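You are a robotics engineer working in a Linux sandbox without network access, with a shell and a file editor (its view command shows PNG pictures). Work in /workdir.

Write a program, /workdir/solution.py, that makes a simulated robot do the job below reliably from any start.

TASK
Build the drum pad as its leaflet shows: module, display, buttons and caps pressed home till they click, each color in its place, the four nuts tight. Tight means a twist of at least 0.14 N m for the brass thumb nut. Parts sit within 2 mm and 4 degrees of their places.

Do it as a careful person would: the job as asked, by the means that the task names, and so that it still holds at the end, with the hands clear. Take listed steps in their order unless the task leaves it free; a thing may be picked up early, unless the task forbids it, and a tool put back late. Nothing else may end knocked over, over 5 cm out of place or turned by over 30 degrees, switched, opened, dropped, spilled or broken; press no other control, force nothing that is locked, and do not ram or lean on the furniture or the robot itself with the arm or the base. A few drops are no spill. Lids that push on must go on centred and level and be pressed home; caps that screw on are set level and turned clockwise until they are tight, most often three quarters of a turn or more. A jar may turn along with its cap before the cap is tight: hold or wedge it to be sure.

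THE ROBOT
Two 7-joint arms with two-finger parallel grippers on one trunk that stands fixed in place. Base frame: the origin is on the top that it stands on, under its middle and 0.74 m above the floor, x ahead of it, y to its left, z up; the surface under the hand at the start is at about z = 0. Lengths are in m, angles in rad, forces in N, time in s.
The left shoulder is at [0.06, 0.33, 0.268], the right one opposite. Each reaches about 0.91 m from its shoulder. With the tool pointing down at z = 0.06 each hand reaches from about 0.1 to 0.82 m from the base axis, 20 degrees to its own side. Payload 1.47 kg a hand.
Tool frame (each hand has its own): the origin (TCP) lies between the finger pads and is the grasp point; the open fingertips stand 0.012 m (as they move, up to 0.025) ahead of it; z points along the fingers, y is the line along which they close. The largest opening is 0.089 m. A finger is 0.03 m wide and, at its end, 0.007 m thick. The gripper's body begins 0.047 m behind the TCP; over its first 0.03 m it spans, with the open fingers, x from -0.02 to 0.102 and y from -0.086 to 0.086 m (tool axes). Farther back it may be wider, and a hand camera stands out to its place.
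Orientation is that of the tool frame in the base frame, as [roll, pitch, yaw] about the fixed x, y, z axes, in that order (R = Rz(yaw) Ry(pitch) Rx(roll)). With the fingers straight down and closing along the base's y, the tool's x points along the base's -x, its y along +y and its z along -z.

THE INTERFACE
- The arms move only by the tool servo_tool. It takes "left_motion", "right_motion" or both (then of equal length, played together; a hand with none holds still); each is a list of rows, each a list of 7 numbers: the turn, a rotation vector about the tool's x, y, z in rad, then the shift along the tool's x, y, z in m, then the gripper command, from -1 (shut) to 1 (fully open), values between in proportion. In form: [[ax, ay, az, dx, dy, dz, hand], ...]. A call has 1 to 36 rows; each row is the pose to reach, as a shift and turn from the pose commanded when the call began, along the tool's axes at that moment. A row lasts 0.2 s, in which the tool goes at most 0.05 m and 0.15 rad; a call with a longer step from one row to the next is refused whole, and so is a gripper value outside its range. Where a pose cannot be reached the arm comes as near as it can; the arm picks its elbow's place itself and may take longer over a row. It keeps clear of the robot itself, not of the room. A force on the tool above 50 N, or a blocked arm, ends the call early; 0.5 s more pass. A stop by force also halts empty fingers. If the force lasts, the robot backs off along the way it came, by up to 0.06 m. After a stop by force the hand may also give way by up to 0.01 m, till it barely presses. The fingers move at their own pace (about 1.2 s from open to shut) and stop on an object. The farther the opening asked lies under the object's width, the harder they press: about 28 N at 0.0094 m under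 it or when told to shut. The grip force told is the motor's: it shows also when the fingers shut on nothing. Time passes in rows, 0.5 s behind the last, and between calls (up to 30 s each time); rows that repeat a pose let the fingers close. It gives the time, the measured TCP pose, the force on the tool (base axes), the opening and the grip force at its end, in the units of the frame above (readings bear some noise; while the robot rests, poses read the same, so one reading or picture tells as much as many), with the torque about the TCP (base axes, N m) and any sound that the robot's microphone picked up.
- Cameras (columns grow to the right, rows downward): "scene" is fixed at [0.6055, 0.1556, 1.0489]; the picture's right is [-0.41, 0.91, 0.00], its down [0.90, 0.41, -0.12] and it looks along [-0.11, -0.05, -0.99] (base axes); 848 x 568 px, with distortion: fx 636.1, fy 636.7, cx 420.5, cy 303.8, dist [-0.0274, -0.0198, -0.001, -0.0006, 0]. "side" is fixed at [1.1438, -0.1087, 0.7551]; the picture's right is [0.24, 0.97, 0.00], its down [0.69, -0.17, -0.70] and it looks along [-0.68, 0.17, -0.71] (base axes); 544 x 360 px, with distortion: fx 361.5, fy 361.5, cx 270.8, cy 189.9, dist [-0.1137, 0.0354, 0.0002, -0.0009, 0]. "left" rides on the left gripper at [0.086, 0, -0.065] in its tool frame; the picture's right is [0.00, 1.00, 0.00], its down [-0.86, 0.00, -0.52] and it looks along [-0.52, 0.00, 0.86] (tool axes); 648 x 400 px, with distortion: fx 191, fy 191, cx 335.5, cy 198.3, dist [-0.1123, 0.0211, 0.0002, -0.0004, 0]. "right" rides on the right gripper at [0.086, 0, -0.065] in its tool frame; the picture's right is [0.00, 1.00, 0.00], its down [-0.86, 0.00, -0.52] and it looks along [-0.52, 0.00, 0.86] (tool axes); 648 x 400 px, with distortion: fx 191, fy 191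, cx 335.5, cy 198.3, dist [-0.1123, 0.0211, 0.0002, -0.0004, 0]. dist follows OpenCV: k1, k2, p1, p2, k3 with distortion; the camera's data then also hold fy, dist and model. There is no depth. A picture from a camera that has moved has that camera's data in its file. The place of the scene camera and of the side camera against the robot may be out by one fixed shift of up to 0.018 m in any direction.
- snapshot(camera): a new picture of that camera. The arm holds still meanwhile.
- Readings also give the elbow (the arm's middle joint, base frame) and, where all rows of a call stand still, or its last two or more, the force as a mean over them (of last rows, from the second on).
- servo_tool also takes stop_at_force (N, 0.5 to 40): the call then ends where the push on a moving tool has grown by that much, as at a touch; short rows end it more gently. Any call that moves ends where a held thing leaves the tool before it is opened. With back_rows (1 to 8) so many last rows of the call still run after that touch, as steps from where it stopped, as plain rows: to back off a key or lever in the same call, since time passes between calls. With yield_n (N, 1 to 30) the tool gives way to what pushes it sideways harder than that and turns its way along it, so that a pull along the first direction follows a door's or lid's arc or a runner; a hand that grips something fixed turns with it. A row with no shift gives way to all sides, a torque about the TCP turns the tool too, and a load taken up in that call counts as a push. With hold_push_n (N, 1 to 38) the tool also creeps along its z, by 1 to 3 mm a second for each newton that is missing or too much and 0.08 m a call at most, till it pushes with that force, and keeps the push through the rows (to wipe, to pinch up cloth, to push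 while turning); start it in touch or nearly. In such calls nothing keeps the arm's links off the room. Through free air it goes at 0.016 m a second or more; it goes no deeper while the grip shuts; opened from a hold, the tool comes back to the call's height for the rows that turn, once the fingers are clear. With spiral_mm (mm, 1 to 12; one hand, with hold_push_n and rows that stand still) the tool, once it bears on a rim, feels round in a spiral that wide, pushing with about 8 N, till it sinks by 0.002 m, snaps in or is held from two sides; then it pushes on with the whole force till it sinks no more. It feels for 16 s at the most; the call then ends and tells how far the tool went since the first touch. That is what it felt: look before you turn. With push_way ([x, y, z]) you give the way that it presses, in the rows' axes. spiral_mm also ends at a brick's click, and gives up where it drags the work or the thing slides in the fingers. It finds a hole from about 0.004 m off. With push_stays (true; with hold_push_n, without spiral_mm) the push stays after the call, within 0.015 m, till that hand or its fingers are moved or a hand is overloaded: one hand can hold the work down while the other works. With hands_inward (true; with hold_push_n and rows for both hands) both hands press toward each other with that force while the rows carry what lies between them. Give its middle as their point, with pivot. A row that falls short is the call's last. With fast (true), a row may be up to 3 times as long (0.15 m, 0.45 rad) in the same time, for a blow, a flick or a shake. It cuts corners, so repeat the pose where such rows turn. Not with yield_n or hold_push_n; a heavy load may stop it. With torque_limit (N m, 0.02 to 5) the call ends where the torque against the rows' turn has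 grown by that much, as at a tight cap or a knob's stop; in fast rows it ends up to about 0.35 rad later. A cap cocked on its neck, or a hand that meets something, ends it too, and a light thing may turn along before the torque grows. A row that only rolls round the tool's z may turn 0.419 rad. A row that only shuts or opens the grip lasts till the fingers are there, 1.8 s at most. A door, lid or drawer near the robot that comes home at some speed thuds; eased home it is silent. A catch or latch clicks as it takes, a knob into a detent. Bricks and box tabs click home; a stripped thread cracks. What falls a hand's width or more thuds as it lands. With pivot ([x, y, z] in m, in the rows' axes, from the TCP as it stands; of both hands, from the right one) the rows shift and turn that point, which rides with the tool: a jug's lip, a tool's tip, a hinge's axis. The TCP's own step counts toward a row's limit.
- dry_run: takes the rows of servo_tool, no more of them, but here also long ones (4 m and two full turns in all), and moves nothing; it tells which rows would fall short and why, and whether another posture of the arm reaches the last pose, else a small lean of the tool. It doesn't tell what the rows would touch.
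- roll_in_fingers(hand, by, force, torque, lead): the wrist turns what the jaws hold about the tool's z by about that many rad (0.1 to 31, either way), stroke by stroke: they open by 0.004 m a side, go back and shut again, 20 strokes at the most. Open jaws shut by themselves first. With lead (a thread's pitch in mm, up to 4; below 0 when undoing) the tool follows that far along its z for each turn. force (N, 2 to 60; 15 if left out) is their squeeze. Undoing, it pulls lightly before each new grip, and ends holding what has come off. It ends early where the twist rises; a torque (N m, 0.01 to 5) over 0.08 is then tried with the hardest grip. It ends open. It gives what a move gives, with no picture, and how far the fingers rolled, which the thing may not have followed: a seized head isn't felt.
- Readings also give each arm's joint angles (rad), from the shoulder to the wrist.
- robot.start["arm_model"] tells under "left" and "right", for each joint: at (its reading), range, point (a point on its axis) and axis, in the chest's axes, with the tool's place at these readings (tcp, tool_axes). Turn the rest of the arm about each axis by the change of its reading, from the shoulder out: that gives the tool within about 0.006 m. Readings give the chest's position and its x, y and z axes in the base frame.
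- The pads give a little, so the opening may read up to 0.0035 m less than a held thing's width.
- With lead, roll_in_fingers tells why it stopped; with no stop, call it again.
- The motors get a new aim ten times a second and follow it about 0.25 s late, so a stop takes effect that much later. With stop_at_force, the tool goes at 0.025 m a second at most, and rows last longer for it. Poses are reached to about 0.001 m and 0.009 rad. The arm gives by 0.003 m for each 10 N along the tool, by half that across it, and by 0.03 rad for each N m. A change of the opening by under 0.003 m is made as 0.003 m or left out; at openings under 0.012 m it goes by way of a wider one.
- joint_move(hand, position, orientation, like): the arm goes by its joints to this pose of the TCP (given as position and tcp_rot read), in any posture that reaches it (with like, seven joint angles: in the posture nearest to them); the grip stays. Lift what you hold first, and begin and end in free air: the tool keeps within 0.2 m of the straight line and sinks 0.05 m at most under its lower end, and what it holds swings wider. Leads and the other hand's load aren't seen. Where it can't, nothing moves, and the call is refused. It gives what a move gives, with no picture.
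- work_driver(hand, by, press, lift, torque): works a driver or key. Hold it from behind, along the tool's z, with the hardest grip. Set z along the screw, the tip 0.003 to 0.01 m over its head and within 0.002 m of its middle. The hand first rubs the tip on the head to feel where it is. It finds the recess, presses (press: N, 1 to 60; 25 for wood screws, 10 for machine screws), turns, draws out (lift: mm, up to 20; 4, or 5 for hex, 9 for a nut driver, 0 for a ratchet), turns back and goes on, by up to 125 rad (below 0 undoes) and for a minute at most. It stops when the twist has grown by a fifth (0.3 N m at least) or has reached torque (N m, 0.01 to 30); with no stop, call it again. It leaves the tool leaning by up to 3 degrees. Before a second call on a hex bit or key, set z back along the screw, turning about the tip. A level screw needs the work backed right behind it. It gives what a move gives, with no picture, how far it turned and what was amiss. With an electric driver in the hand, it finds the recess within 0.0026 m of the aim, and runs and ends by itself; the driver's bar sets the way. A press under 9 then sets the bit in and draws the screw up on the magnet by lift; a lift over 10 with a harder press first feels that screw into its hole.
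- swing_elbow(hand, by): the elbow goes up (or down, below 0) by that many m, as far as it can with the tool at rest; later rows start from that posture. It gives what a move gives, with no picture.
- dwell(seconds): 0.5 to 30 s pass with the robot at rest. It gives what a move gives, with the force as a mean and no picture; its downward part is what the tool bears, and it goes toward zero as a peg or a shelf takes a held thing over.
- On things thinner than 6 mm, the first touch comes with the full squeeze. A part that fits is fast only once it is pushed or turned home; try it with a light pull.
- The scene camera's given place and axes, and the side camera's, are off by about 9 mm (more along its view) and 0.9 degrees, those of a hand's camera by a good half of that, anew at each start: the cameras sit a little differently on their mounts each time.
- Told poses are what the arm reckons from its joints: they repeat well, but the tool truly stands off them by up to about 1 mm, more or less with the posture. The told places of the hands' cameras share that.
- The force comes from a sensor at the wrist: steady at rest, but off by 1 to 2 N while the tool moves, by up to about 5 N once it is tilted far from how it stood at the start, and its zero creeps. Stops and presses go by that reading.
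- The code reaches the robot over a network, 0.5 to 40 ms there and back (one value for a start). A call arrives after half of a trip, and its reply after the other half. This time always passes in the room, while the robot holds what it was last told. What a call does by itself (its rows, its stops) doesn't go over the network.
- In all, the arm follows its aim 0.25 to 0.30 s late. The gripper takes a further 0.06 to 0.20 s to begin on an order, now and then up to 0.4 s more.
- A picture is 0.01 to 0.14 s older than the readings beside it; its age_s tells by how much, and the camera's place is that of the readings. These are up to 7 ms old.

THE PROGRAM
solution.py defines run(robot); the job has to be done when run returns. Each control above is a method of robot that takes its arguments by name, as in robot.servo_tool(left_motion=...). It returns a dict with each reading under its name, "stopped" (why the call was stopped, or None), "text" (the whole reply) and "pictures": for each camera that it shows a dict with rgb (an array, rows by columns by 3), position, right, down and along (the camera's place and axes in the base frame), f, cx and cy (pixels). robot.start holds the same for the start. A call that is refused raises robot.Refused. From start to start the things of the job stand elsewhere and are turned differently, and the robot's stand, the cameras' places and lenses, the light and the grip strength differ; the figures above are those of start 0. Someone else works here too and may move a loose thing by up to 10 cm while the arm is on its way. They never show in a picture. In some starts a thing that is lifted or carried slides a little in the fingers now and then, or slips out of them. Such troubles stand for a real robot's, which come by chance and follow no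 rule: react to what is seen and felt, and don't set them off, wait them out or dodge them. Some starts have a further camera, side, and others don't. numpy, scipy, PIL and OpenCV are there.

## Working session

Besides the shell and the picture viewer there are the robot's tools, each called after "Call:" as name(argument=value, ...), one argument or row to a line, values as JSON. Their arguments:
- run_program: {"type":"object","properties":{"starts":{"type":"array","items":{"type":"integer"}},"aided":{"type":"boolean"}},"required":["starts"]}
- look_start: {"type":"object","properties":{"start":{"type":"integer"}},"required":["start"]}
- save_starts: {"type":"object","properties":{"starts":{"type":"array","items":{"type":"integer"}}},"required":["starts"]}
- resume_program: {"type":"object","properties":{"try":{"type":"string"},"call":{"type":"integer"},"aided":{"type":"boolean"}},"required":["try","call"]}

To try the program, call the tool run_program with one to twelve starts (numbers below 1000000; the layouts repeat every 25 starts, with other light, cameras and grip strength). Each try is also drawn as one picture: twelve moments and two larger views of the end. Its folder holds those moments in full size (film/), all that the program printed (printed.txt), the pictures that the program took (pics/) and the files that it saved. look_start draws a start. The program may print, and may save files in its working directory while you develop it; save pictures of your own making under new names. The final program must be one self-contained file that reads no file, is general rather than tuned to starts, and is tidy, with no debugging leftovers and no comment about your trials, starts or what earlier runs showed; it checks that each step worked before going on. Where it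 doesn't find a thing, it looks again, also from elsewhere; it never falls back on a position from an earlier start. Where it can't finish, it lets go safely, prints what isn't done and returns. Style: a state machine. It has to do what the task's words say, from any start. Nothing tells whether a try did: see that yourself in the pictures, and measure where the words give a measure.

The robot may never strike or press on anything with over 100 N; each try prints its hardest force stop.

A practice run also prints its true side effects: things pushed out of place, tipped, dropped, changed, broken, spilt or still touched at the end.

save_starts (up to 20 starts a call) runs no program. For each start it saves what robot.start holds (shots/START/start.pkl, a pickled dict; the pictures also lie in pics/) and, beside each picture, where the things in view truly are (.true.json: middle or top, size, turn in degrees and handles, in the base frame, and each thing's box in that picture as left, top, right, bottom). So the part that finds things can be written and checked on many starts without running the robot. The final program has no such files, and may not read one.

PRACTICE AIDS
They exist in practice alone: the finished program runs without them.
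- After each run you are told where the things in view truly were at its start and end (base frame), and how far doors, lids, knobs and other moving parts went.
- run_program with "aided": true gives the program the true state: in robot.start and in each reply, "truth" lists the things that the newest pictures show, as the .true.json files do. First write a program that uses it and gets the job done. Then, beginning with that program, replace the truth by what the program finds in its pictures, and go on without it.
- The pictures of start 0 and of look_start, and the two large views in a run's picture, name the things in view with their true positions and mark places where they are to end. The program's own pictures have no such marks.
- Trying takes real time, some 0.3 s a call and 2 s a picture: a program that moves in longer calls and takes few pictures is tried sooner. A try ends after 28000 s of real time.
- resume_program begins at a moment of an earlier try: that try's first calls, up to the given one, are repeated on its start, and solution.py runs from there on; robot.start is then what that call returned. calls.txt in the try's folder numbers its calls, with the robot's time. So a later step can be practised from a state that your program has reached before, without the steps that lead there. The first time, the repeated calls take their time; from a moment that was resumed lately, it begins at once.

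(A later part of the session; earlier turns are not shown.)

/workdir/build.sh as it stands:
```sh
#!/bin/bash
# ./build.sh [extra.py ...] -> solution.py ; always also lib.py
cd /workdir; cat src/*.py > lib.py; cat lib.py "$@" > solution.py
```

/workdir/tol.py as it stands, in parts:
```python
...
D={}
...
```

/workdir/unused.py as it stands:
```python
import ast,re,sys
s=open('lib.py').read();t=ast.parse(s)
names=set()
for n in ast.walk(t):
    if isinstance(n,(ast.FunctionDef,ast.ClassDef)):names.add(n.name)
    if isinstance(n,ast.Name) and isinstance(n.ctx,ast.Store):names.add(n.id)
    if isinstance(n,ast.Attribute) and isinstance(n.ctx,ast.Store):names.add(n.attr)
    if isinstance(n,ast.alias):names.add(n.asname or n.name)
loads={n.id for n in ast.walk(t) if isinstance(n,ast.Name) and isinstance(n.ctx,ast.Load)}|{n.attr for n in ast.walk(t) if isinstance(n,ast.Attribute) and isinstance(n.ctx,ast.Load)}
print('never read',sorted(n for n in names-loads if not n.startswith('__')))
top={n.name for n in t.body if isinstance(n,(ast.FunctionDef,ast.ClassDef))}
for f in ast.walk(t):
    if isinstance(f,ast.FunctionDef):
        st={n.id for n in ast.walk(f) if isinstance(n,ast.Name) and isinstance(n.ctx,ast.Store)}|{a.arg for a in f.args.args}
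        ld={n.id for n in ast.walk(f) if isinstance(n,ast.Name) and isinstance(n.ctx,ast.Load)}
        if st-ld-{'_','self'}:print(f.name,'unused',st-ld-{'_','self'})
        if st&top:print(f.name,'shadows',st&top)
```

```bash
cd /workdir && ./sm 46; for s in 152 177 127; do echo == $s; grep -c leant runs/046_start$s/out.txt; done; sed -n '/STATE.*inspect/,$p' runs/046_start152/out.txt | cut -c1-200 | head -70
```

```text
== runs/046_start127 Not done: the yellow cap at (-38, 52), the board, the blue module at ( | END 141.3 real 236 rss 378 20

== runs/046_start152 Not done: the yellow cap at (-38, 52), the board, the blue module at ( | END 148.9 real 233 rss 377 20

== runs/046_start177 Not done: the yellow cap at (-38, 52), the board, the blue module at ( | END 160.7 real 247 rss 380 20

== 152
0
== 177
0
== 127
0
STATE #48 59.1 inspect the yellow cap at (-38, 52) wall 135
     #49 91.6 l servo n9 [303.8 444.4 359.6] w88.8 F [0.3, 0.0, -0.1] Tz 0.01 q3 -0.368  
     #50 94.3 r servo n10 [ 687.6 -206.4   66.9] w55.9 F [0.3, 0.0, -0.2] Tz 0.0 q3 -0.07  
     #51 look right
     #52 95.4 r servo n2 [ 688.2 -207.3  101.4] w55.9 F [0.1, 0.1, -0.3] Tz -0.01 q3 -0.028  
     #53 96.3 r joint n0 [ 688.1 -207.1  100.9] w55.9 F [0.3, 0.2, 0.0] Tz -0.02 q3 -0.171  
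     #54 98.0 r joint n0 [ 740.9 -219.6  100.5] w55.9 F [0.3, 0.1, -0.1] Tz -0.01 q3 -0.173  
     #55 99.0 r joint n0 [ 741.2 -219.6  101.4] w55.9 F [0.1, 0.4, -0.2] Tz -0.03 q3 -0.005  
     #56 100.5 r joint n0 [ 779.  -252.2  101. ] w55.9 F [0.2, 0.0, -0.2] Tz 0.0 q3 -0.002  
     #57 101.7 r joint n0 [ 778.9 -252.3  100.2] w55.9 F [0.2, 0.1, 0.0] Tz -0.01 q3 -0.14  
     #58 102.4 r joint n0 [ 778.9 -252.   100.4] w55.9 F [0.1, 0.2, -0.1] Tz -0.01 q3 -0.14  
     #59 103.4 r servo n2 [ 778.7 -251.7   90.4] w55.9 F [0.2, 0.3, -0.1] Tz -0.01 q3 -0.136  
     #60 look right
  part sc 0.81 lead 0.28 tilt 0 r stage c39.4 pick(l24 r0) put(l25 R0.57) 
STATE #60 103.4 take_part the yellow cap at (-38, 52) wall 174
     #61 107.7 r servo n2 [ 779.4 -252.8   91.1] w26.0 F [0.3, 0.2, -0.4] Tz 0.0 q3 -0.087  
     #62 110.5 r servo n11 [ 780.  -252.    40.3] w26.0 F [0.2, 0.1, -0.1] Tz 0.01 q3 -0.07 {'stop_at_force': 6} 
     #63 111.8 r servo n1 [ 779.6 -252.2   40.5] w18.7 F [0.3, 0.0, 0.4] Tz 0.01 q3 -0.07  
STATE #63 111.8 set_down the yellow cap at (-38, 52) wall 181
     #64 113.0 r servo n3 [ 779.5 -252.3  106.5] w18.7 F [0.2, -0.1, -0.7] Tz 0.01 q3 -0.089  
     #65 114.3 r joint n0 [ 770.7 -221.6  106.2] w18.7 F [0.3, 0.1, -0.1] Tz 0.0 q3 -0.093  
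     #66 115.5 r joint n0 [ 755.2 -192.4  107.2] w18.7 F [0.2, 0.6, 0.1] Tz -0.02 q3 -0.103  
     #67 116.6 r joint n0 [ 755.2 -191.7  106.8] w18.7 F [-0.1, 0.4, -0.1] Tz -0.02 q3 -0.347  
     #68 117.7 r servo n2 [ 710.7 -144.5  106.6] w18.7 F [0.1, 0.6, -0.1] Tz -0.02 q3 -0.527  
     #69 118.6 r joint n0 [ 711.  -144.   106.8] w18.7 F [0.0, 0.5, -0.7] Tz -0.02 q3 -0.386  
     #70 121.0 r servo n9 [549.5 -34.1  90.5] w18.7 F [0.1, 0.3, 0.0] Tz -0.01 q3 -0.506  
     #71 123.3 r servo n9 [549.7 -33.2  50.2] w18.7 F [0.1, 0.5, 0.1] Tz -0.01 q3 -0.487 {'stop_at_force': 4} 
     #72 124.1 r servo n1 [549.4 -33.3  46.9] w18.7 F [0.1, 0.3, 0.2] Tz 0.0 q3 -0.485 {'stop_at_force': 4} 
     #73 125.4 r servo n4 [549.7 -33.   40.5] w18.7 F [-0.2, -0.3, 0.6] Tz 0.0 q3 -0.482 {'stop_at_force': 4} 
     #74 126.5 r servo n1 [549.7 -33.   40.4] w26.8 F [0.1, 0.1, -0.1] Tz 0.01 q3 -0.482  
     #75 127.5 r servo n2 [549.4 -34.1  89.1] w26.8 F [0.0, 0.1, -0.2] Tz 0.01 q3 -0.503  
STATE #75 127.5 inspect the yellow cap at (-38, 52) wall 204
     #76 128.8 r servo n3 [568.8 -99.9 131.6] w86.8 F [-0.7, 0.5, 0.1] Tz 0.03 q3 -0.534  
     #77 130.1 r joint n0 [ 570.7 -102.4  132.3] w88.8 F [0.2, 0.5, 0.2] Tz -0.01 q3 -0.14  
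     #78 131.0 r joint n0 [ 570.5 -102.   132.3] w88.8 F [0.1, 0.2, 0.1] Tz 0.0 q3 -0.003  
     #79 133.1 r servo n8 [ 304.4 -443.5  359. ] w88.8 F [0.1, 0.6, 0.6] Tz 0.01 q3 -0.328  
     #80 135.6 l servo n9 [557.5 -22.7 105.1] w55.9 F [0.0, -0.3, 0.3] Tz 0.01 q3 -0.045  
     #81 look left
     #82 138.0 l servo n9 [552.2 -41.1  90.3] w55.9 F [-0.1, 0.0, -0.1] Tz 0.01 q3 0.257  
     #83 look left
  part sc 0.77 lead 0.24 tilt 0 l FIT c0.2 pick(l0 r0) put(l0 R0.60) 
STATE #83 138.0 take_part the yellow cap at (-38, 52) wall 223
     #84 144.3 l servo n2 [552.5 -41.4  90.3] w26.0 F [-0.2, -0.2, -0.1] Tz 0.01 q3 0.23  
     #85 145.1 l servo n1 [551.3 -42.1  89. ] w26.0 F [-0.1, -0.2, -0.1] Tz 0.01 q3 0.23  
     #86 147.6 l servo n10 [551.5 -42.2  40.4] w26.0 F [-0.1, 0.1, 0.0] Tz 0.02 q3 0.215 {'stop_at_force': 6} 
     #87 148.9 l servo n1 [551.4 -41.9  40.2] w18.7 F [-0.3, 0.0, -0.2] Tz 0.02 q3 0.215  
STATE #87 148.9 fit_part the yellow cap at (-38, 52) wall 233
Not done: the yellow cap at (-38, 52), the board, the blue module at (-54, 19), the slate display at (0, 52), the plate, the brass nut at (-100, -72), the brass nut at (100, 72), the brass nut at (100
END 148.9 real 233 rss 377 20
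```

```bash
cd /workdir && ./build.sh && awk 'length>100' src/*.py; python3 unused.py; python3 -m py_compile solution.py && cp solution.py final_v5.py && cp -r src src_c17a; grep -n "open(\|pickle\|truth" solution.py | head
```

```text
never read ['_']
```

Call:
run_program(
  starts=[227,252,237,262,275,184,154,165,171,193],
)

```text
start 227: the program ran to its end; ended at 1465 s after 947 calls; force stops 0; side effects: none; picture: runs/047_start227/film.png
truly, at the start (base frame, m): encoder board middle [0.193, 0.087, 0.045], turned 135.0 degrees; face plate middle [0.619, -0.314, 0.025], turned 135.0 degrees; controller module middle [0.528, -0.209, 0.016], turned -133.0 degrees; round display middle [0.663, -0.045, 0.015], turned 73.0 degrees; brass thumb nut middle [0.65, -0.143, 0.016], turned 131.0 degrees; brass thumb nut middle [0.612, -0.103, 0.016], turned -19.0 degrees; brass thumb nut middle [0.454, 0.065, 0.016], turned -151.0 degrees; brass thumb nut middle [0.484, 0.168, 0.007], turned -117.0 degrees; arcade button middle [0.315, 0.107, 0.022], turned 84.0 degrees; arcade button middle [0.311, 0.248, 0.028], turned 135.0 degrees; arcade button middle [0.223, 0.244, 0.028], turned 135.0 degrees; arcade button middle [0.603, -0.013, 0.022], turned 70.0 degrees; arcade button middle [0.269, 0.29, 0.028], turned 135.0 degrees; arcade button middle [0.286, 0.201, 0.023], turned 24.0 degrees; arcade button middle [0.34, 0.046, 0.022], turned -78.0 degrees; arcade button middle [0.372, 0.183, 0.023], turned 179.0 degrees
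truly, at the end (base frame, m): encoder board middle [0.42, -0.088, 0.045], turned 134.0 degrees; face plate middle [0.42, -0.088, 0.051], turned 134.0 degrees; controller module middle [0.444, -0.14, 0.032], turned 133.0 degrees; round display middle [0.382, -0.124, 0.041], turned 134.0 degrees; brass thumb nut middle [0.299, -0.066, 0.059], turned 142.0 degrees; brass thumb nut middle [0.402, 0.034, 0.059], turned -15.0 degrees; brass thumb nut middle [0.542, -0.11, 0.059], turned 160.0 degrees; brass thumb nut middle [0.438, -0.21, 0.059], turned 103.0 degrees; arcade button middle [0.476, -0.134, 0.045], turned 16.0 degrees; arcade button middle [0.443, -0.099, 0.045], turned 104.0 degrees; arcade button middle [0.409, -0.065, 0.045], turned 74.0 degrees; arcade button middle [0.376, -0.03, 0.045], turned 82.0 degrees; arcade button middle [0.506, -0.105, 0.045], turned 48.0 degrees; arcade button middle [0.473, -0.07, 0.045], turned -64.0 degrees; arcade button middle [0.44, -0.036, 0.045], turned -51.0 degrees; arcade button middle [0.406, -0.001, 0.045], turned -19.0 degrees
All done.

start 252: the program ran to its end; ended at 1730 s after 1105 calls; force stops 0; side effects: none; picture: runs/047_start252/film.png
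truly, at the start (base frame, m): encoder board middle [0.193, 0.087, 0.045], turned 135.0 degrees; face plate middle [0.619, -0.314, 0.025], turned 135.0 degrees; controller module middle [0.528, -0.209, 0.016], turned -133.0 degrees; round display middle [0.663, -0.045, 0.015], turned 73.0 degrees; brass thumb nut middle [0.65, -0.143, 0.016], turned 131.0 degrees; brass thumb nut middle [0.612, -0.103, 0.016], turned -19.0 degrees; brass thumb nut middle [0.454, 0.065, 0.016], turned -151.0 degrees; brass thumb nut middle [0.484, 0.168, 0.007], turned -117.0 degrees; arcade button middle [0.315, 0.107, 0.022], turned 84.0 degrees; arcade button middle [0.311, 0.248, 0.028], turned 135.0 degrees; arcade button middle [0.223, 0.244, 0.028], turned 135.0 degrees; arcade button middle [0.603, -0.013, 0.022], turned 70.0 degrees; arcade button middle [0.269, 0.29, 0.028], turned 135.0 degrees; arcade button middle [0.286, 0.201, 0.023], turned 24.0 degrees; arcade button middle [0.34, 0.046, 0.022], turned -78.0 degrees; arcade button middle [0.372, 0.183, 0.023], turned 179.0 degrees
truly, at the end (base frame, m): encoder board middle [0.418, -0.087, 0.045], turned 134.0 degrees; face plate middle [0.418, -0.087, 0.051], turned 134.0 degrees; controller module middle [0.442, -0.139, 0.033], turned 134.0 degrees; round display middle [0.381, -0.123, 0.041], turned 135.0 degrees; brass thumb nut middle [0.401, 0.035, 0.059], turned 104.0 degrees; brass thumb nut middle [0.297, -0.065, 0.059], turned -52.0 degrees; brass thumb nut middle [0.54, -0.109, 0.059], turned 101.0 degrees; brass thumb nut middle [0.436, -0.209, 0.059], turned 102.0 degrees; arcade button middle [0.438, -0.035, 0.045], turned -64.0 degrees; arcade button middle [0.441, -0.098, 0.045], turned 104.0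 degrees; arcade button middle [0.407, -0.064, 0.045], turned 74.0 degrees; arcade button middle [0.374, -0.029, 0.045], turned 83.0 degrees; arcade button middle [0.504, -0.104, 0.045], turned 62.0 degrees; arcade button middle [0.471, -0.069, 0.045], turned -75.0 degrees; arcade button middle [0.474, -0.133, 0.045], turned 26.0 degrees; arcade button middle [0.404, 0.0, 0.045], turned -19.0 degrees
Setback with the slate display at (0, 52): the fingers didn't close on it as they should.
All done.

start 237: the program ran to its end; ended at 1902 s after 1197 calls; force stops 0; side effects: none; picture: runs/047_start237/film.png
truly, at the start (base frame, m): encoder board middle [0.193, 0.087, 0.045], turned 135.0 degrees; face plate middle [0.619, -0.314, 0.025], turned 135.0 degrees; controller module middle [0.672, -0.052, 0.012], turned 146.0 degrees; round display middle [0.463, 0.108, 0.019], turned 95.0 degrees; brass thumb nut middle [0.646, -0.157, 0.016], turned 157.0 degrees; brass thumb nut middle [0.615, -0.115, 0.016], turned -134.0 degrees; brass thumb nut middle [0.543, 0.07, 0.01], turned -180.0 degrees; brass thumb nut middle [0.521, -0.034, 0.016], turned 96.0 degrees; arcade button middle [0.497, 0.002, 0.022], turned -16.0 degrees; arcade button middle [0.365, 0.227, 0.023], turned 52.0 degrees; arcade button middle [0.238, 0.288, 0.023], turned 136.0 degrees; arcade button middle [0.291, 0.135, 0.023], turned -56.0 degrees; arcade button middle [0.308, 0.314, 0.017], turned 42.0 degrees; arcade button middle [0.33, 0.052, 0.023], turned 180.0 degrees; arcade button middle [0.438, 0.175, 0.018], turned 60.0 degrees; arcade button middle [0.586, -0.026, 0.023], turned -107.0 degrees
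truly, at the end (base frame, m): encoder board middle [0.422, -0.088, 0.045], turned 134.0 degrees; face plate middle [0.422, -0.088, 0.051], turned 134.0 degrees; controller module middle [0.446, -0.14, 0.032], turned 134.0 degrees; round display middle [0.385, -0.124, 0.041], turned 134.0 degrees; brass thumb nut middle [0.543, -0.11, 0.059], turned 132.0 degrees; brass thumb nut middle [0.3, -0.066, 0.059], turned -130.0 degrees; brass thumb nut middle [0.439, -0.21, 0.059], turned 87.0 degrees; brass thumb nut middle [0.404, 0.034, 0.059], turned 70.0 degrees; arcade button middle [0.442, -0.036, 0.045], turned 41.0 degrees; arcade button middle [0.444, -0.099, 0.045], turned 33.0 degrees; arcade button middle [0.411, -0.065, 0.045], turned 46.0 degrees; arcade button middle [0.408, -0.001, 0.045], turned -32.0 degrees; arcade button middle [0.475, -0.07, 0.045], turned -9.0 degrees; arcade button middle [0.508, -0.105, 0.045], turned 22.0 degrees; arcade button middle [0.478, -0.134, 0.045], turned 26.0 degrees; arcade button middle [0.378, -0.03, 0.045], turned 28.0 degrees
Setback with the blue module at (-54, 19): the fingers met something on their way down.
Setback with the brass nut at (-100, 72): it left the fingers.
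Setback with the red button at (-72, -8): it left the fingers.
All done.

start 262: the program ran to its end; ended at 1851 s after 1177 calls; force stops 0; side effects: none; picture: runs/047_start262/film.png
truly, at the start (base frame, m): encoder board middle [0.193, 0.087, 0.045], turned 135.0 degrees; face plate middle [0.619, -0.314, 0.025], turned 135.0 degrees; controller module middle [0.672, -0.052, 0.012], turned 146.0 degrees; round display middle [0.463, 0.108, 0.019], turned 95.0 degrees; brass thumb nut middle [0.646, -0.157, 0.016], turned 157.0 degrees; brass thumb nut middle [0.615, -0.115, 0.016], turned -134.0 degrees; brass thumb nut middle [0.543, 0.07, 0.01], turned -180.0 degrees; brass thumb nut middle [0.521, -0.034, 0.016], turned 96.0 degrees; arcade button middle [0.497, 0.002, 0.022], turned -16.0 degrees; arcade button middle [0.365, 0.227, 0.023], turned 52.0 degrees; arcade button middle [0.238, 0.288, 0.023], turned 136.0 degrees; arcade button middle [0.291, 0.135, 0.023], turned -56.0 degrees; arcade button middle [0.308, 0.314, 0.017], turned 42.0 degrees; arcade button middle [0.33, 0.052, 0.023], turned 180.0 degrees; arcade button middle [0.438, 0.175, 0.018], turned 60.0 degrees; arcade button middle [0.586, -0.026, 0.023], turned -107.0 degrees
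truly, at the end (base frame, m): encoder board middle [0.424, -0.088, 0.045], turned 135.0 degrees; face plate middle [0.424, -0.088, 0.051], turned 135.0 degrees; controller module middle [0.448, -0.14, 0.032], turned 134.0 degrees; round display middle [0.387, -0.125, 0.041], turned 135.0 degrees; brass thumb nut middle [0.545, -0.109, 0.059], turned 127.0 degrees; brass thumb nut middle [0.302, -0.067, 0.06], turned -109.0 degrees; brass thumb nut middle [0.442, -0.21, 0.059], turned -40.0 degrees; brass thumb nut middle [0.405, 0.034, 0.059], turned 70.0 degrees; arcade button middle [0.443, -0.036, 0.045], turned 31.0 degrees; arcade button middle [0.447, -0.1, 0.045], turned 33.0 degrees; arcade button middle [0.413, -0.065, 0.045], turned 43.0 degrees; arcade button middle [0.409, -0.002, 0.045], turned -34.0 degrees; arcade button middle [0.477, -0.07, 0.045], turned -11.0 degrees; arcade button middle [0.51, -0.104, 0.045], turned 26.0 degrees; arcade button middle [0.48, -0.134, 0.045], turned -4.0 degrees; arcade button middle [0.379, -0.031, 0.045], turned 97.0 degrees
All done.

start 275: the program ran to its end; ended at 1581 s after 1055 calls; force stops 0; side effects: none; picture: runs/047_start275/film.png
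truly, at the start (base frame, m): encoder board middle [0.193, 0.158, 0.045], turned 135.0 degrees; face plate middle [0.619, -0.244, 0.025], turned 135.0 degrees; controller module middle [0.569, 0.014, 0.016], turned -129.0 degrees; round display middle [0.578, -0.081, 0.019], turned -94.0 degrees; brass thumb nut middle [0.575, 0.09, 0.016], turned 166.0 degrees; brass thumb nut middle [0.673, -0.135, 0.016], turned 174.0 degrees; brass thumb nut middle [0.722, -0.038, 0.009], turned 141.0 degrees; brass thumb nut middle [0.351, 0.115, 0.016], turned 29.0 degrees; arcade button middle [0.294, 0.271, 0.023], turned 53.0 degrees; arcade button middle [0.34, 0.346, 0.018], turned 27.0 degrees; arcade button middle [0.223, 0.315, 0.028], turned 135.0 degrees; arcade button middle [0.376, 0.277, 0.023], turned 177.0 degrees; arcade button middle [0.269, 0.361, 0.028], turned 135.0 degrees; arcade button middle [0.415, 0.186, 0.023], turned -24.0 degrees; arcade button middle [0.336, 0.17, 0.023], turned -62.0 degrees; arcade button middle [0.478, 0.154, 0.023], turned -94.0 degrees
truly, at the end (base frame, m): encoder board middle [0.421, -0.019, 0.045], turned 136.0 degrees; face plate middle [0.421, -0.019, 0.051], turned 136.0 degrees; controller module middle [0.446, -0.07, 0.032], turned 135.0 degrees; round display middle [0.384, -0.056, 0.041], turned 137.0 degrees; brass thumb nut middle [0.4, 0.103, 0.059], turned 156.0 degrees; brass thumb nut middle [0.543, -0.037, 0.059], turned 166.0 degrees; brass thumb nut middle [0.442, -0.14, 0.059], turned -78.0 degrees; brass thumb nut middle [0.299, 0.0, 0.06], turned -50.0 degrees; arcade button middle [0.439, 0.034, 0.045], turned 58.0 degrees; arcade button middle [0.444, -0.03, 0.045], turned -116.0 degrees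; arcade button middle [0.41, 0.003, 0.045], turned 101.0 degrees; arcade button middle [0.375, 0.037, 0.045], turned 52.0 degrees; arcade button middle [0.508, -0.033, 0.045], turned 66.0 degrees; arcade button middle [0.473, 0.0, 0.045], turned -134.0 degrees; arcade button middle [0.478, -0.063, 0.045], turned -149.0 degrees; arcade button middle [0.404, 0.067, 0.045], turned 35.0 degrees
All done.

start 184: the program ran to its end; ended at 1456 s after 958 calls; force stops 0; side effects: none; picture: runs/047_start184/film.png
truly, at the start (base frame, m): encoder board middle [0.193, 0.158, 0.045], turned 135.0 degrees; face plate middle [0.619, -0.244, 0.025], turned 135.0 degrees; controller module middle [0.664, -0.019, 0.016], turned -138.0 degrees; round display middle [0.435, 0.196, 0.019], turned -59.0 degrees; brass thumb nut middle [0.657, -0.107, 0.016], turned 8.0 degrees; brass thumb nut middle [0.721, -0.073, 0.016], turned 46.0 degrees; brass thumb nut middle [0.517, 0.113, 0.016], turned 135.0 degrees; brass thumb nut middle [0.322, 0.089, 0.016], turned -149.0 degrees; arcade button middle [0.307, 0.23, 0.028], turned 135.0 degrees; arcade button middle [0.337, 0.371, 0.013], turned 60.0 degrees; arcade button middle [0.223, 0.315, 0.028], turned 135.0 degrees; arcade button middle [0.346, 0.12, 0.023], turned -76.0 degrees; arcade button middle [0.288, 0.366, 0.022], turned -23.0 degrees; arcade button middle [0.378, 0.253, 0.023], turned -18.0 degrees; arcade button middle [0.339, 0.183, 0.023], turned -41.0 degrees; arcade button middle [0.387, 0.157, 0.023], turned -10.0 degrees
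truly, at the end (base frame, m): encoder board middle [0.423, -0.018, 0.045], turned 135.0 degrees; face plate middle [0.423, -0.018, 0.051], turned 135.0 degrees; controller module middle [0.448, -0.07, 0.033], turned 135.0 degrees; round display middle [0.386, -0.055, 0.041], turned 135.0 degrees; brass thumb nut middle [0.3, 0.001, 0.059], turned 17.0 degrees; brass thumb nut middle [0.402, 0.103, 0.059], turned 0.0 degrees; brass thumb nut middle [0.442, -0.14, 0.059], turned 71.0 degrees; brass thumb nut middle [0.544, -0.038, 0.059], turned 168.0 degrees; arcade button middle [0.479, -0.063, 0.045], turned 120.0 degrees; arcade button middle [0.445, -0.029, 0.045], turned -8.0 degrees; arcade button middle [0.411, 0.004, 0.045], turned 66.0 degrees; arcade button middle [0.377, 0.038, 0.045], turned -101.0 degrees; arcade button middle [0.509, -0.033, 0.045], turned 20.0 degrees; arcade button middle [0.475, 0.0, 0.045], turned 2.0 degrees; arcade button middle [0.441, 0.034, 0.045], turned 34.0 degrees; arcade button middle [0.407, 0.068, 0.045], turned -92.0 degrees
All done.

start 154: the program ran to its end; ended at 1383 s after 928 calls; force stops 0; side effects: none; picture: runs/047_start154/film.png
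truly, at the start (base frame, m): encoder board middle [0.448, 0.175, 0.045], turned 90.0 degrees; face plate middle [0.465, -0.41, 0.025], turned 90.0 degrees; controller module middle [0.63, -0.24, 0.016], turned 90.0 degrees; round display middle [0.608, -0.034, 0.019], turned -113.0 degrees; brass thumb nut middle [0.687, -0.311, 0.009], turned -86.0 degrees; brass thumb nut middle [0.574, -0.313, 0.016], turned -100.0 degrees; brass thumb nut middle [0.604, -0.141, 0.016], turned 74.0 degrees; brass thumb nut middle [0.588, -0.253, 0.016], turned -168.0 degrees; arcade button middle [0.553, 0.077, 0.023], turned 59.0 degrees; arcade button middle [0.667, 0.152, 0.022], turned 41.0 degrees; arcade button middle [0.555, 0.273, 0.023], turned 22.0 degrees; arcade button middle [0.634, 0.064, 0.023], turned -72.0 degrees; arcade button middle [0.645, 0.265, 0.028], turned 90.0 degrees; arcade button middle [0.547, 0.179, 0.023], turned 145.0 degrees; arcade button middle [0.67, -0.033, 0.022], turned 50.0 degrees; arcade button middle [0.611, 0.117, 0.023], turned -81.0 degrees
truly, at the end (base frame, m): encoder board middle [0.486, -0.109, 0.045], turned 89.0 degrees; face plate middle [0.487, -0.109, 0.051], turned 89.0 degrees; controller module middle [0.467, -0.163, 0.033], turned 89.0 degrees; round display middle [0.434, -0.108, 0.041], turned 90.0 degrees; brass thumb nut middle [0.414, -0.209, 0.059], turned -25.0 degrees; brass thumb nut middle [0.415, -0.009, 0.06], turned -78.0 degrees; brass thumb nut middle [0.559, -0.01, 0.059], turned 73.0 degrees; brass thumb nut middle [0.558, -0.21, 0.059], turned -150.0 degrees; arcade button middle [0.537, -0.085, 0.045], turned -107.0 degrees; arcade button middle [0.495, -0.133, 0.045], turned -19.0 degrees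; arcade button middle [0.495, -0.085, 0.045], turned 48.0 degrees; arcade button middle [0.496, -0.037, 0.045], turned -105.0 degrees; arcade button middle [0.536, -0.181, 0.045], turned 60.0 degrees; arcade button middle [0.537, -0.133, 0.045], turned 39.0 degrees; arcade button middle [0.494, -0.181, 0.045], turned 22.0 degrees; arcade button middle [0.538, -0.037, 0.045], turned 64.0 degrees
Setback with the board: it left the fingers.
All done.

start 165: the program ran to its end; ended at 1476 s after 948 calls; force stops 0; side effects: none; picture: runs/047_start165/film.png
truly, at the start (base frame, m): encoder board middle [0.448, 0.275, 0.045], turned 90.0 degrees; face plate middle [0.465, -0.31, 0.025], turned 90.0 degrees; controller module middle [0.688, -0.151, 0.007], turned 90.0 degrees; round display middle [0.663, 0.111, 0.019], turned -10.0 degrees; brass thumb nut middle [0.523, -0.169, 0.016], turned 155.0 degrees; brass thumb nut middle [0.604, -0.13, 0.016], turned -20.0 degrees; brass thumb nut middle [0.699, -0.091, 0.007], turned 70.0 degrees; brass thumb nut middle [0.635, -0.081, 0.016], turned -137.0 degrees; arcade button middle [0.524, 0.143, 0.022], turned -83.0 degrees; arcade button middle [0.645, 0.305, 0.028], turned 90.0 degrees; arcade button middle [0.58, 0.365, 0.028], turned 90.0 degrees; arcade button middle [0.667, 0.062, 0.023], turned 66.0 degrees; arcade button middle [0.669, 0.354, 0.022], turned 56.0 degrees; arcade button middle [0.58, 0.305, 0.028], turned 90.0 degrees; arcade button middle [0.6, 0.158, 0.023], turned 42.0 degrees; arcade button middle [0.565, 0.257, 0.023], turned -157.0 degrees
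truly, at the end (base frame, m): encoder board middle [0.483, -0.007, 0.045], turned 90.0 degrees; face plate middle [0.483, -0.007, 0.051], turned 90.0 degrees; controller module middle [0.463, -0.061, 0.033], turned 90.0 degrees; round display middle [0.431, -0.007, 0.041], turned 90.0 degrees; brass thumb nut middle [0.412, 0.093, 0.059], turned 106.0 degrees; brass thumb nut middle [0.556, 0.092, 0.059], turned 3.0 degrees; brass thumb nut middle [0.41, -0.107, 0.059], turned 41.0 degrees; brass thumb nut middle [0.554, -0.108, 0.059], turned -167.0 degrees; arcade button middle [0.49, -0.079, 0.045], turned 77.0 degrees; arcade button middle [0.491, -0.031, 0.045], turned 45.0 degrees; arcade button middle [0.491, 0.017, 0.045], turned 60.0 degrees; arcade button middle [0.491, 0.065, 0.045], turned -4.0 degrees; arcade button middle [0.533, -0.032, 0.045], turned 60.0 degrees; arcade button middle [0.532, -0.08, 0.045], turned 59.0 degrees; arcade button middle [0.533, 0.016, 0.045], turned -72.0 degrees; arcade button middle [0.533, 0.064, 0.045], turned 8.0 degrees
Setback with the board: it left the fingers.
Setback with the board: it is nowhere to be seen.
Setback with the board: it is nowhere to be seen.
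Setback with the board: it is nowhere to be seen.
Setback with the board: it is nowhere to be seen.
All done.

start 171: the program ran to its end; ended at 1466 s after 956 calls; force stops 0; side effects: none; picture: runs/047_start171/film.png
truly, at the start (base frame, m): encoder board middle [0.398, 0.225, 0.045], turned 90.0 degrees; face plate middle [0.415, -0.36, 0.025], turned 90.0 degrees; controller module middle [0.606, -0.077, 0.016], turned -180.0 degrees; round display middle [0.548, -0.06, 0.019], turned -169.0 degrees; brass thumb nut middle [0.61, -0.335, 0.016], turned -40.0 degrees; brass thumb nut middle [0.618, -0.037, 0.016], turned -178.0 degrees; brass thumb nut middle [0.638, -0.001, 0.009], turned 82.0 degrees; brass thumb nut middle [0.594, -0.188, 0.016], turned 80.0 degrees; arcade button middle [0.517, 0.162, 0.022], turned 157.0 degrees; arcade button middle [0.615, 0.214, 0.022], turned -40.0 degrees; arcade button middle [0.528, 0.325, 0.023], turned 53.0 degrees; arcade button middle [0.47, 0.103, 0.023], turned 177.0 degrees; arcade button middle [0.595, 0.315, 0.028], turned 90.0 degrees; arcade button middle [0.55, 0.26, 0.023], turned -81.0 degrees; arcade button middle [0.525, 0.078, 0.023], turned -76.0 degrees; arcade button middle [0.607, 0.153, 0.023], turned -120.0 degrees
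truly, at the end (base frame, m): encoder board middle [0.435, -0.06, 0.045], turned 89.0 degrees; face plate middle [0.436, -0.06, 0.051], turned 90.0 degrees; controller module middle [0.416, -0.114, 0.032], turned 89.0 degrees; round display middle [0.383, -0.06, 0.041], turned 90.0 degrees; brass thumb nut middle [0.364, 0.04, 0.059], turned -1.0 degrees; brass thumb nut middle [0.507, -0.161, 0.059], turned 138.0 degrees; brass thumb nut middle [0.363, -0.16, 0.059], turned -125.0 degrees; brass thumb nut middle [0.508, 0.039, 0.059], turned 47.0 degrees; arcade button middle [0.486, -0.036, 0.045], turned 11.0 degrees; arcade button middle [0.443, -0.084, 0.045], turned -122.0 degrees; arcade button middle [0.444, -0.036, 0.045], turned 17.0 degrees; arcade button middle [0.486, 0.012, 0.045], turned 54.0 degrees; arcade button middle [0.485, -0.132, 0.045], turned 45.0 degrees; arcade button middle [0.485, -0.084, 0.045], turned -155.0 degrees; arcade button middle [0.443, -0.132, 0.045], turned -8.0 degrees; arcade button middle [0.444, 0.012, 0.045], turned 27.0 degrees
Setback with the red button at (-72, -8): the fingers met something on their way down.
Setback with the green cap at (38, 52): something lies where it was to be put.
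All done.

start 193: the program ran to its end; ended at 1369 s after 940 calls; force stops 0; side effects: none; picture: runs/047_start193/film.png
truly, at the start (base frame, m): encoder board middle [0.448, 0.175, 0.045], turned 90.0 degrees; face plate middle [0.465, -0.41, 0.025], turned 90.0 degrees; controller module middle [0.633, -0.352, 0.016], turned 125.0 degrees; round display middle [0.646, 0.028, 0.019], turned 79.0 degrees; brass thumb nut middle [0.7, -0.093, 0.007], turned -69.0 degrees; brass thumb nut middle [0.63, -0.186, 0.016], turned -172.0 degrees; brass thumb nut middle [0.655, -0.035, 0.016], turned 75.0 degrees; brass thumb nut middle [0.597, -0.078, 0.016], turned 161.0 degrees; arcade button middle [0.54, 0.057, 0.022], turned 134.0 degrees; arcade button middle [0.645, 0.205, 0.028], turned 90.0 degrees; arcade button middle [0.58, 0.265, 0.028], turned 90.0 degrees; arcade button middle [0.599, 0.1, 0.022], turned 72.0 degrees; arcade button middle [0.705, 0.262, 0.014], turned 9.0 degrees; arcade button middle [0.558, 0.194, 0.023], turned -22.0 degrees; arcade button middle [0.595, 0.043, 0.023], turned -137.0 degrees; arcade button middle [0.645, 0.145, 0.028], turned 90.0 degrees
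truly, at the end (base frame, m): encoder board middle [0.487, -0.11, 0.045], turned 89.0 degrees; face plate middle [0.487, -0.109, 0.051], turned 89.0 degrees; controller module middle [0.466, -0.163, 0.033], turned 88.0 degrees; round display middle [0.435, -0.108, 0.041], turned 89.0 degrees; brass thumb nut middle [0.413, -0.208, 0.059], turned -158.0 degrees; brass thumb nut middle [0.417, -0.009, 0.06], turned -174.0 degrees; brass thumb nut middle [0.557, -0.211, 0.059], turned 29.0 degrees; brass thumb nut middle [0.561, -0.011, 0.059], turned 103.0 degrees; arcade button middle [0.537, -0.086, 0.045], turned 36.0 degrees; arcade button middle [0.495, -0.133, 0.045], turned 44.0 degrees; arcade button middle [0.496, -0.085, 0.045], turned 44.0 degrees; arcade button middle [0.538, -0.038, 0.045], turned -105.0 degrees; arcade button middle [0.537, -0.134, 0.045], turned 18.0 degrees; arcade button middle [0.536, -0.182, 0.045], turned -127.0 degrees; arcade button middle [0.494, -0.181, 0.045], turned 20.0 degrees; arcade button middle [0.496, -0.037, 0.045], turned 59.0 degrees
Setback with the brass nut at (-100, -72): the fingers didn't close on it as they should.
Setback with the brass nut at (-100, -72): it doesn't sit in the fingers as it should.
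Setback with the brass nut at (-100, 72): the fingers met something on their way down.
Setback with the brass nut at (-100, 72): the fingers met something on their way down.
Setback with the brass nut at (-100, 72): the fingers met something on their way down.
All done.
```

```bash
cd /workdir && cmp solution.py final_v5.py && echo same && cat tol.py && head -c 1200 end043.txt && echo && cat endsheet.py && ls runs/047_start227 && grep -c Contact runs/047_start*/printed.txt
```

```text
same
# end places (mm, from the truth lists) against the kit's places, in the frame that fits all parts best
import numpy as np,sys
D={}
exec(open(sys.argv[1]).read())
nuts=[(u,v) for u in(-100,100) for v in(-72,72)];btn=[(u,v) for u in(-72,-24,24,72) for v in(-8,-50)]
for s,(yaws,xy) in D.items():
    P=np.array(xy.split(),float).reshape(-1,2)@[1,1j]
    r=np.exp(1j*np.radians(yaws[1]));L=(P-P[1])/r
    near=lambda z,c:min((complex(*x) for x in c),key=lambda w:abs(w-z))
    W=np.array([0,0,-54+19j,52j]+[near(z,nuts) for z in L[4:8]]+[near(z,btn) for z in L[8:]])
    assert len(set(W[4:]))==12
    r=np.vdot(W-W.mean(),P-P.mean());r/=abs(r);e=abs((P-P.mean())/r+W.mean()-W)
    print(s,'worst off %.1f mm'%e.max(),'worst turn %.1f deg'%np.abs(np.array(yaws)-np.degrees(np.angle(r))).max())
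D[140]=([89,89,89,89],"484 -10 484 -10 464 -64 432 -9 557 88 554 -111 410 -110 413 90 491 -82 492 -34 492 14 493 62 534 -35 533 -83 534 13 535 61")
D[141]=([89,89,89,90],"487 -9 487 -10 467 -63 435 -9 416 91 558 -110 414 -109 560 90 537 14 495 -34 495 14 496 62 537 -34 536 -82 494 -82 538 62")
D[142]=([90,90,90,88],"485 -108 486 -108 466 -162 433 -108 413 -9 414 -209 557 -9 558 -209 494 -180 494 -132 494 -84 494 -36 536 -132 536 -180 536 -84 536 -36")
D[143]=([89,89,89,89],"484 -110 484 -110 465 -164 432 -110 412 -210 556 -211 413 -10 557 -11 492 -182 492 -134 492 -86 535 -38 534 -134 534 -182 534 -86 493 -38")
D[144]=([89,90,89,90],"486 -11 486 -12 466 -65 434 -11 558 88 558 -112 414 89 414 -111 494 -84 494 -36 494 12 494 60 536 -84 536 -36 536 12 536 60")
D[145]=([89,89,89,90],"485 41 485 41 465 -13 433 41 558 139 412 -59 414 141 556 -61 535 64 493 17 493 65 536 112 534 -32 535 16 492 -31 494 113")
D[146]=([89,90,89,90],"436 -60 437 -60 416 -114 384 -60 507 -161 508 39 363 -160 364 40 444 -132 444 -84 445 -36 487 12 486 -132 486 -84 487 -36 445 12")
D[147]=([90,90,90,90],"485 -112 486 -112 466 -166 433 -112 413 -12 414 -212 558 -212 557 -12 494 -184 494 -136 494 -88 536 -40 536 -
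# endsheet.py RUN : the last unmarked moment of each try, cropped round the case
import sys,glob,cv2,json,numpy as np
ims=[]
Y={0:-.018,2:-.09,9:-.014,12:-.05}
for d in sorted(glob.glob('runs/%03d_start*'%int(sys.argv[1])),key=lambda d:int(d.split('start')[1])):
    fs=sorted(glob.glob(d+'/film/*.png'));im=cv2.imread(fs[-1]);f0=cv2.imread(fs[0]).astype(np.float32);f=im.astype(np.float32)
    sat=(f.max(2)-f.min(2))/(f.max(2)+1);b,g,r=f[...,0],f[...,1],f[...,2]
    new=np.abs(f-f0).sum(2)>90
    m=[cv2.GaussianBlur((new&x).astype(np.float32),(0,0),30) for x in ((g>1.3*r)&(g>1.1*b),(b>1.4*r)&(b>1.1*g),(r>1.5*g)&(r>170)&(b>0.8*g))]
    k=np.unravel_index((m[0]*m[1]*m[2]**2).argmax(),new.shape)
    im=cv2.copyMakeBorder(im,90,90,90,90,0)[k[0]:k[0]+180,k[1]:k[1]+180]
    im=cv2.resize(im,(300,300),interpolation=cv2.INTER_CUBIC);cv2.putText(im,d.split('start')[1],(4,20),0,0.7,(0,0,0),2);ims.append(im)
ims+=[0*ims[0]]*(-len(ims)%5)
cv2.imwrite('v/a.png',np.vstack([np.hstack(ims[i:i+5]) for i in range(0,len(ims),5)]))
calls.txt
film
film.png
pics
printed.txt
solution.py
runs/047_start154/printed.txt:0
runs/047_start165/printed.txt:0
runs/047_start171/printed.txt:0
runs/047_start184/printed.txt:0
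runs/047_start193/printed.txt:0
runs/047_start227/printed.txt:0
runs/047_start237/printed.txt:0
runs/047_start252/printed.txt:0
runs/047_start262/printed.txt:0
runs/047_start275/printed.txt:0
```

```bash
cd /workdir && python3 endsheet.py 47 && ls -la v/a.png
```

```text
-rw-r--r-- 1 agent agent 1197969 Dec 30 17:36 v/a.png
```

View /workdir/v/a.png

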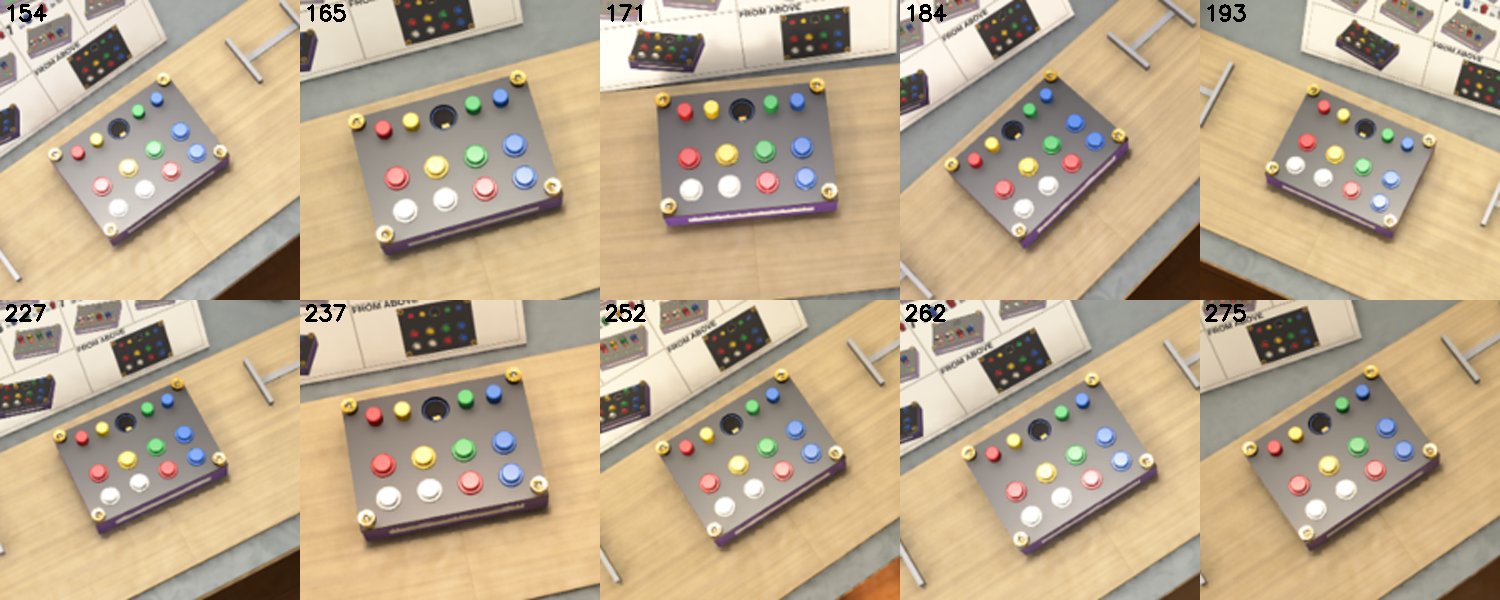

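```bash
cd /workdir && cat > end047.txt <<'EOF'
D[227]=([134,134,133,134],"420 -88 420 -88 444 -140 382 -124 299 -66 402 34 542 -110 438 -210 476 -134 443 -99 409 -65 376 -30 506 -105 473 -70 440 -36 406 -1")
D[252]=([134,134,134,135],"418 -87 418 -87 442 -139 381 -123 401 35 297 -65 540 -109 436 -209 438 -35 441 -98 407 -64 374 -29 504 -104 471 -69 474 -133 404 0")
D[237]=([134,134,134,134],"422 -88 422 -88 446 -140 385 -124 543 -110 300 -66 439 -210 404 34 442 -36 444 -99 411 -65 408 -1 475 -70 508 -105 478 -134 378 -30")
D[262]=([135,135,134,135],"424 -88 424 -88 448 -140 387 -125 545 -109 302 -67 442 -210 405 34 443 -36 447 -100 413 -65 409 -2 477 -70 510 -104 480 -134 379 -31")
D[275]=([136,136,135,137],"421 -19 421 -19 446 -70 384 -56 400 103 543 -37 442 -140 299 0 439 34 444 -30 410 3 375 37 508 -33 473 0 478 -63 404 67")
D[184]=([135,135,135,135],"423 -18 423 -18 448 -70 386 -55 300 1 402 103 442 -140 544 -38 479 -63 445 -29 411 4 377 38 509 -33 475 0 441 34 407 68")
D[154]=([89,89,89,90],"486 -109 487 -109 467 -163 434 -108 414 -209 415 -9 559 -10 558 -210 537 -85 495 -133 495 -85 496 -37 536 -181 537 -133 494 -181 538 -37")
D[165]=([90,90,90,90],"483 -7 483 -7 463 -61 431 -7 412 93 556 92 410 -107 554 -108 490 -79 491 -31 491 17 491 65 533 -32 532 -80 533 16 533 64")
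D[171]=([89,90,89,90],"435 -60 436 -60 416 -114 383 -60 364 40 507 -161 363 -160 508 39 486 -36 443 -84 444 -36 486 12 485 -132 485 -84 443 -132 444 12")
D[193]=([89,89,88,89],"487 -110 487 -109 466 -163 435 -108 413 -208 417 -9 557 -211 561 -11 537 -86 495 -133 496 -85 538 -38 537 -134 536 -182 494 -181 496 -37")
EOF
python3 tol.py end047.txt; ls -l --time-style=full-iso solution.py runs/047_start*/film.png | cut -c24-; for d in runs/047_start*; do cmp -s $d/solution.py solution.py || echo differs $d; done; cat runs/047_start165/printed.txt; head -5 runs/047_start165/calls.txt; grep -ih "thud\|leant\|blocked" runs/047_start*/calls.txt | head
```

```text
227 worst off 0.8 mm worst turn 1.0 deg
252 worst off 0.6 mm worst turn 1.0 deg
237 worst off 0.8 mm worst turn 0.1 deg
262 worst off 0.7 mm worst turn 0.5 deg
275 worst off 0.9 mm worst turn 1.3 deg
184 worst off 0.8 mm worst turn 0.2 deg
154 worst off 0.9 mm worst turn 0.6 deg
165 worst off 0.6 mm worst turn 0.5 deg
171 worst off 0.5 mm worst turn 0.7 deg
193 worst off 1.0 mm worst turn 1.0 deg
t 1815384 1970-01-01 00:00:00.000000000 +0000 runs/047_start154/film.png
t 1688715 1970-01-01 00:00:00.000000000 +0000 runs/047_start165/film.png
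t 1640886 1970-01-01 00:00:00.000000000 +0000 runs/047_start171/film.png
t 1861722 1970-01-01 00:00:00.000000000 +0000 runs/047_start184/film.png
t 1759690 1970-01-01 00:00:00.000000000 +0000 runs/047_start193/film.png
t 1780081 1970-01-01 00:00:00.000000000 +0000 runs/047_start227/film.png
t 1723616 1970-01-01 00:00:00.000000000 +0000 runs/047_start237/film.png
t 1809680 1970-01-01 00:00:00.000000000 +0000 runs/047_start252/film.png
t 1832185 1970-01-01 00:00:00.000000000 +0000 runs/047_start262/film.png
t 1785226 1970-01-01 00:00:00.000000000 +0000 runs/047_start275/film.png
t  119080 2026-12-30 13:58:11.007623303 +0000 solution.py
Setback with the board: it left the fingers.
Setback with the board: it is nowhere to be seen.
Setback with the board: it is nowhere to be seen.
Setback with the board: it is nowhere to be seen.
Setback with the board: it is nowhere to be seen.
All done.
1 3.3 s servo_tool
2 6.5 s servo_tool
3 6.5 s snapshot
4 11.9 s servo_tool
5 11.9 s snapshot
```

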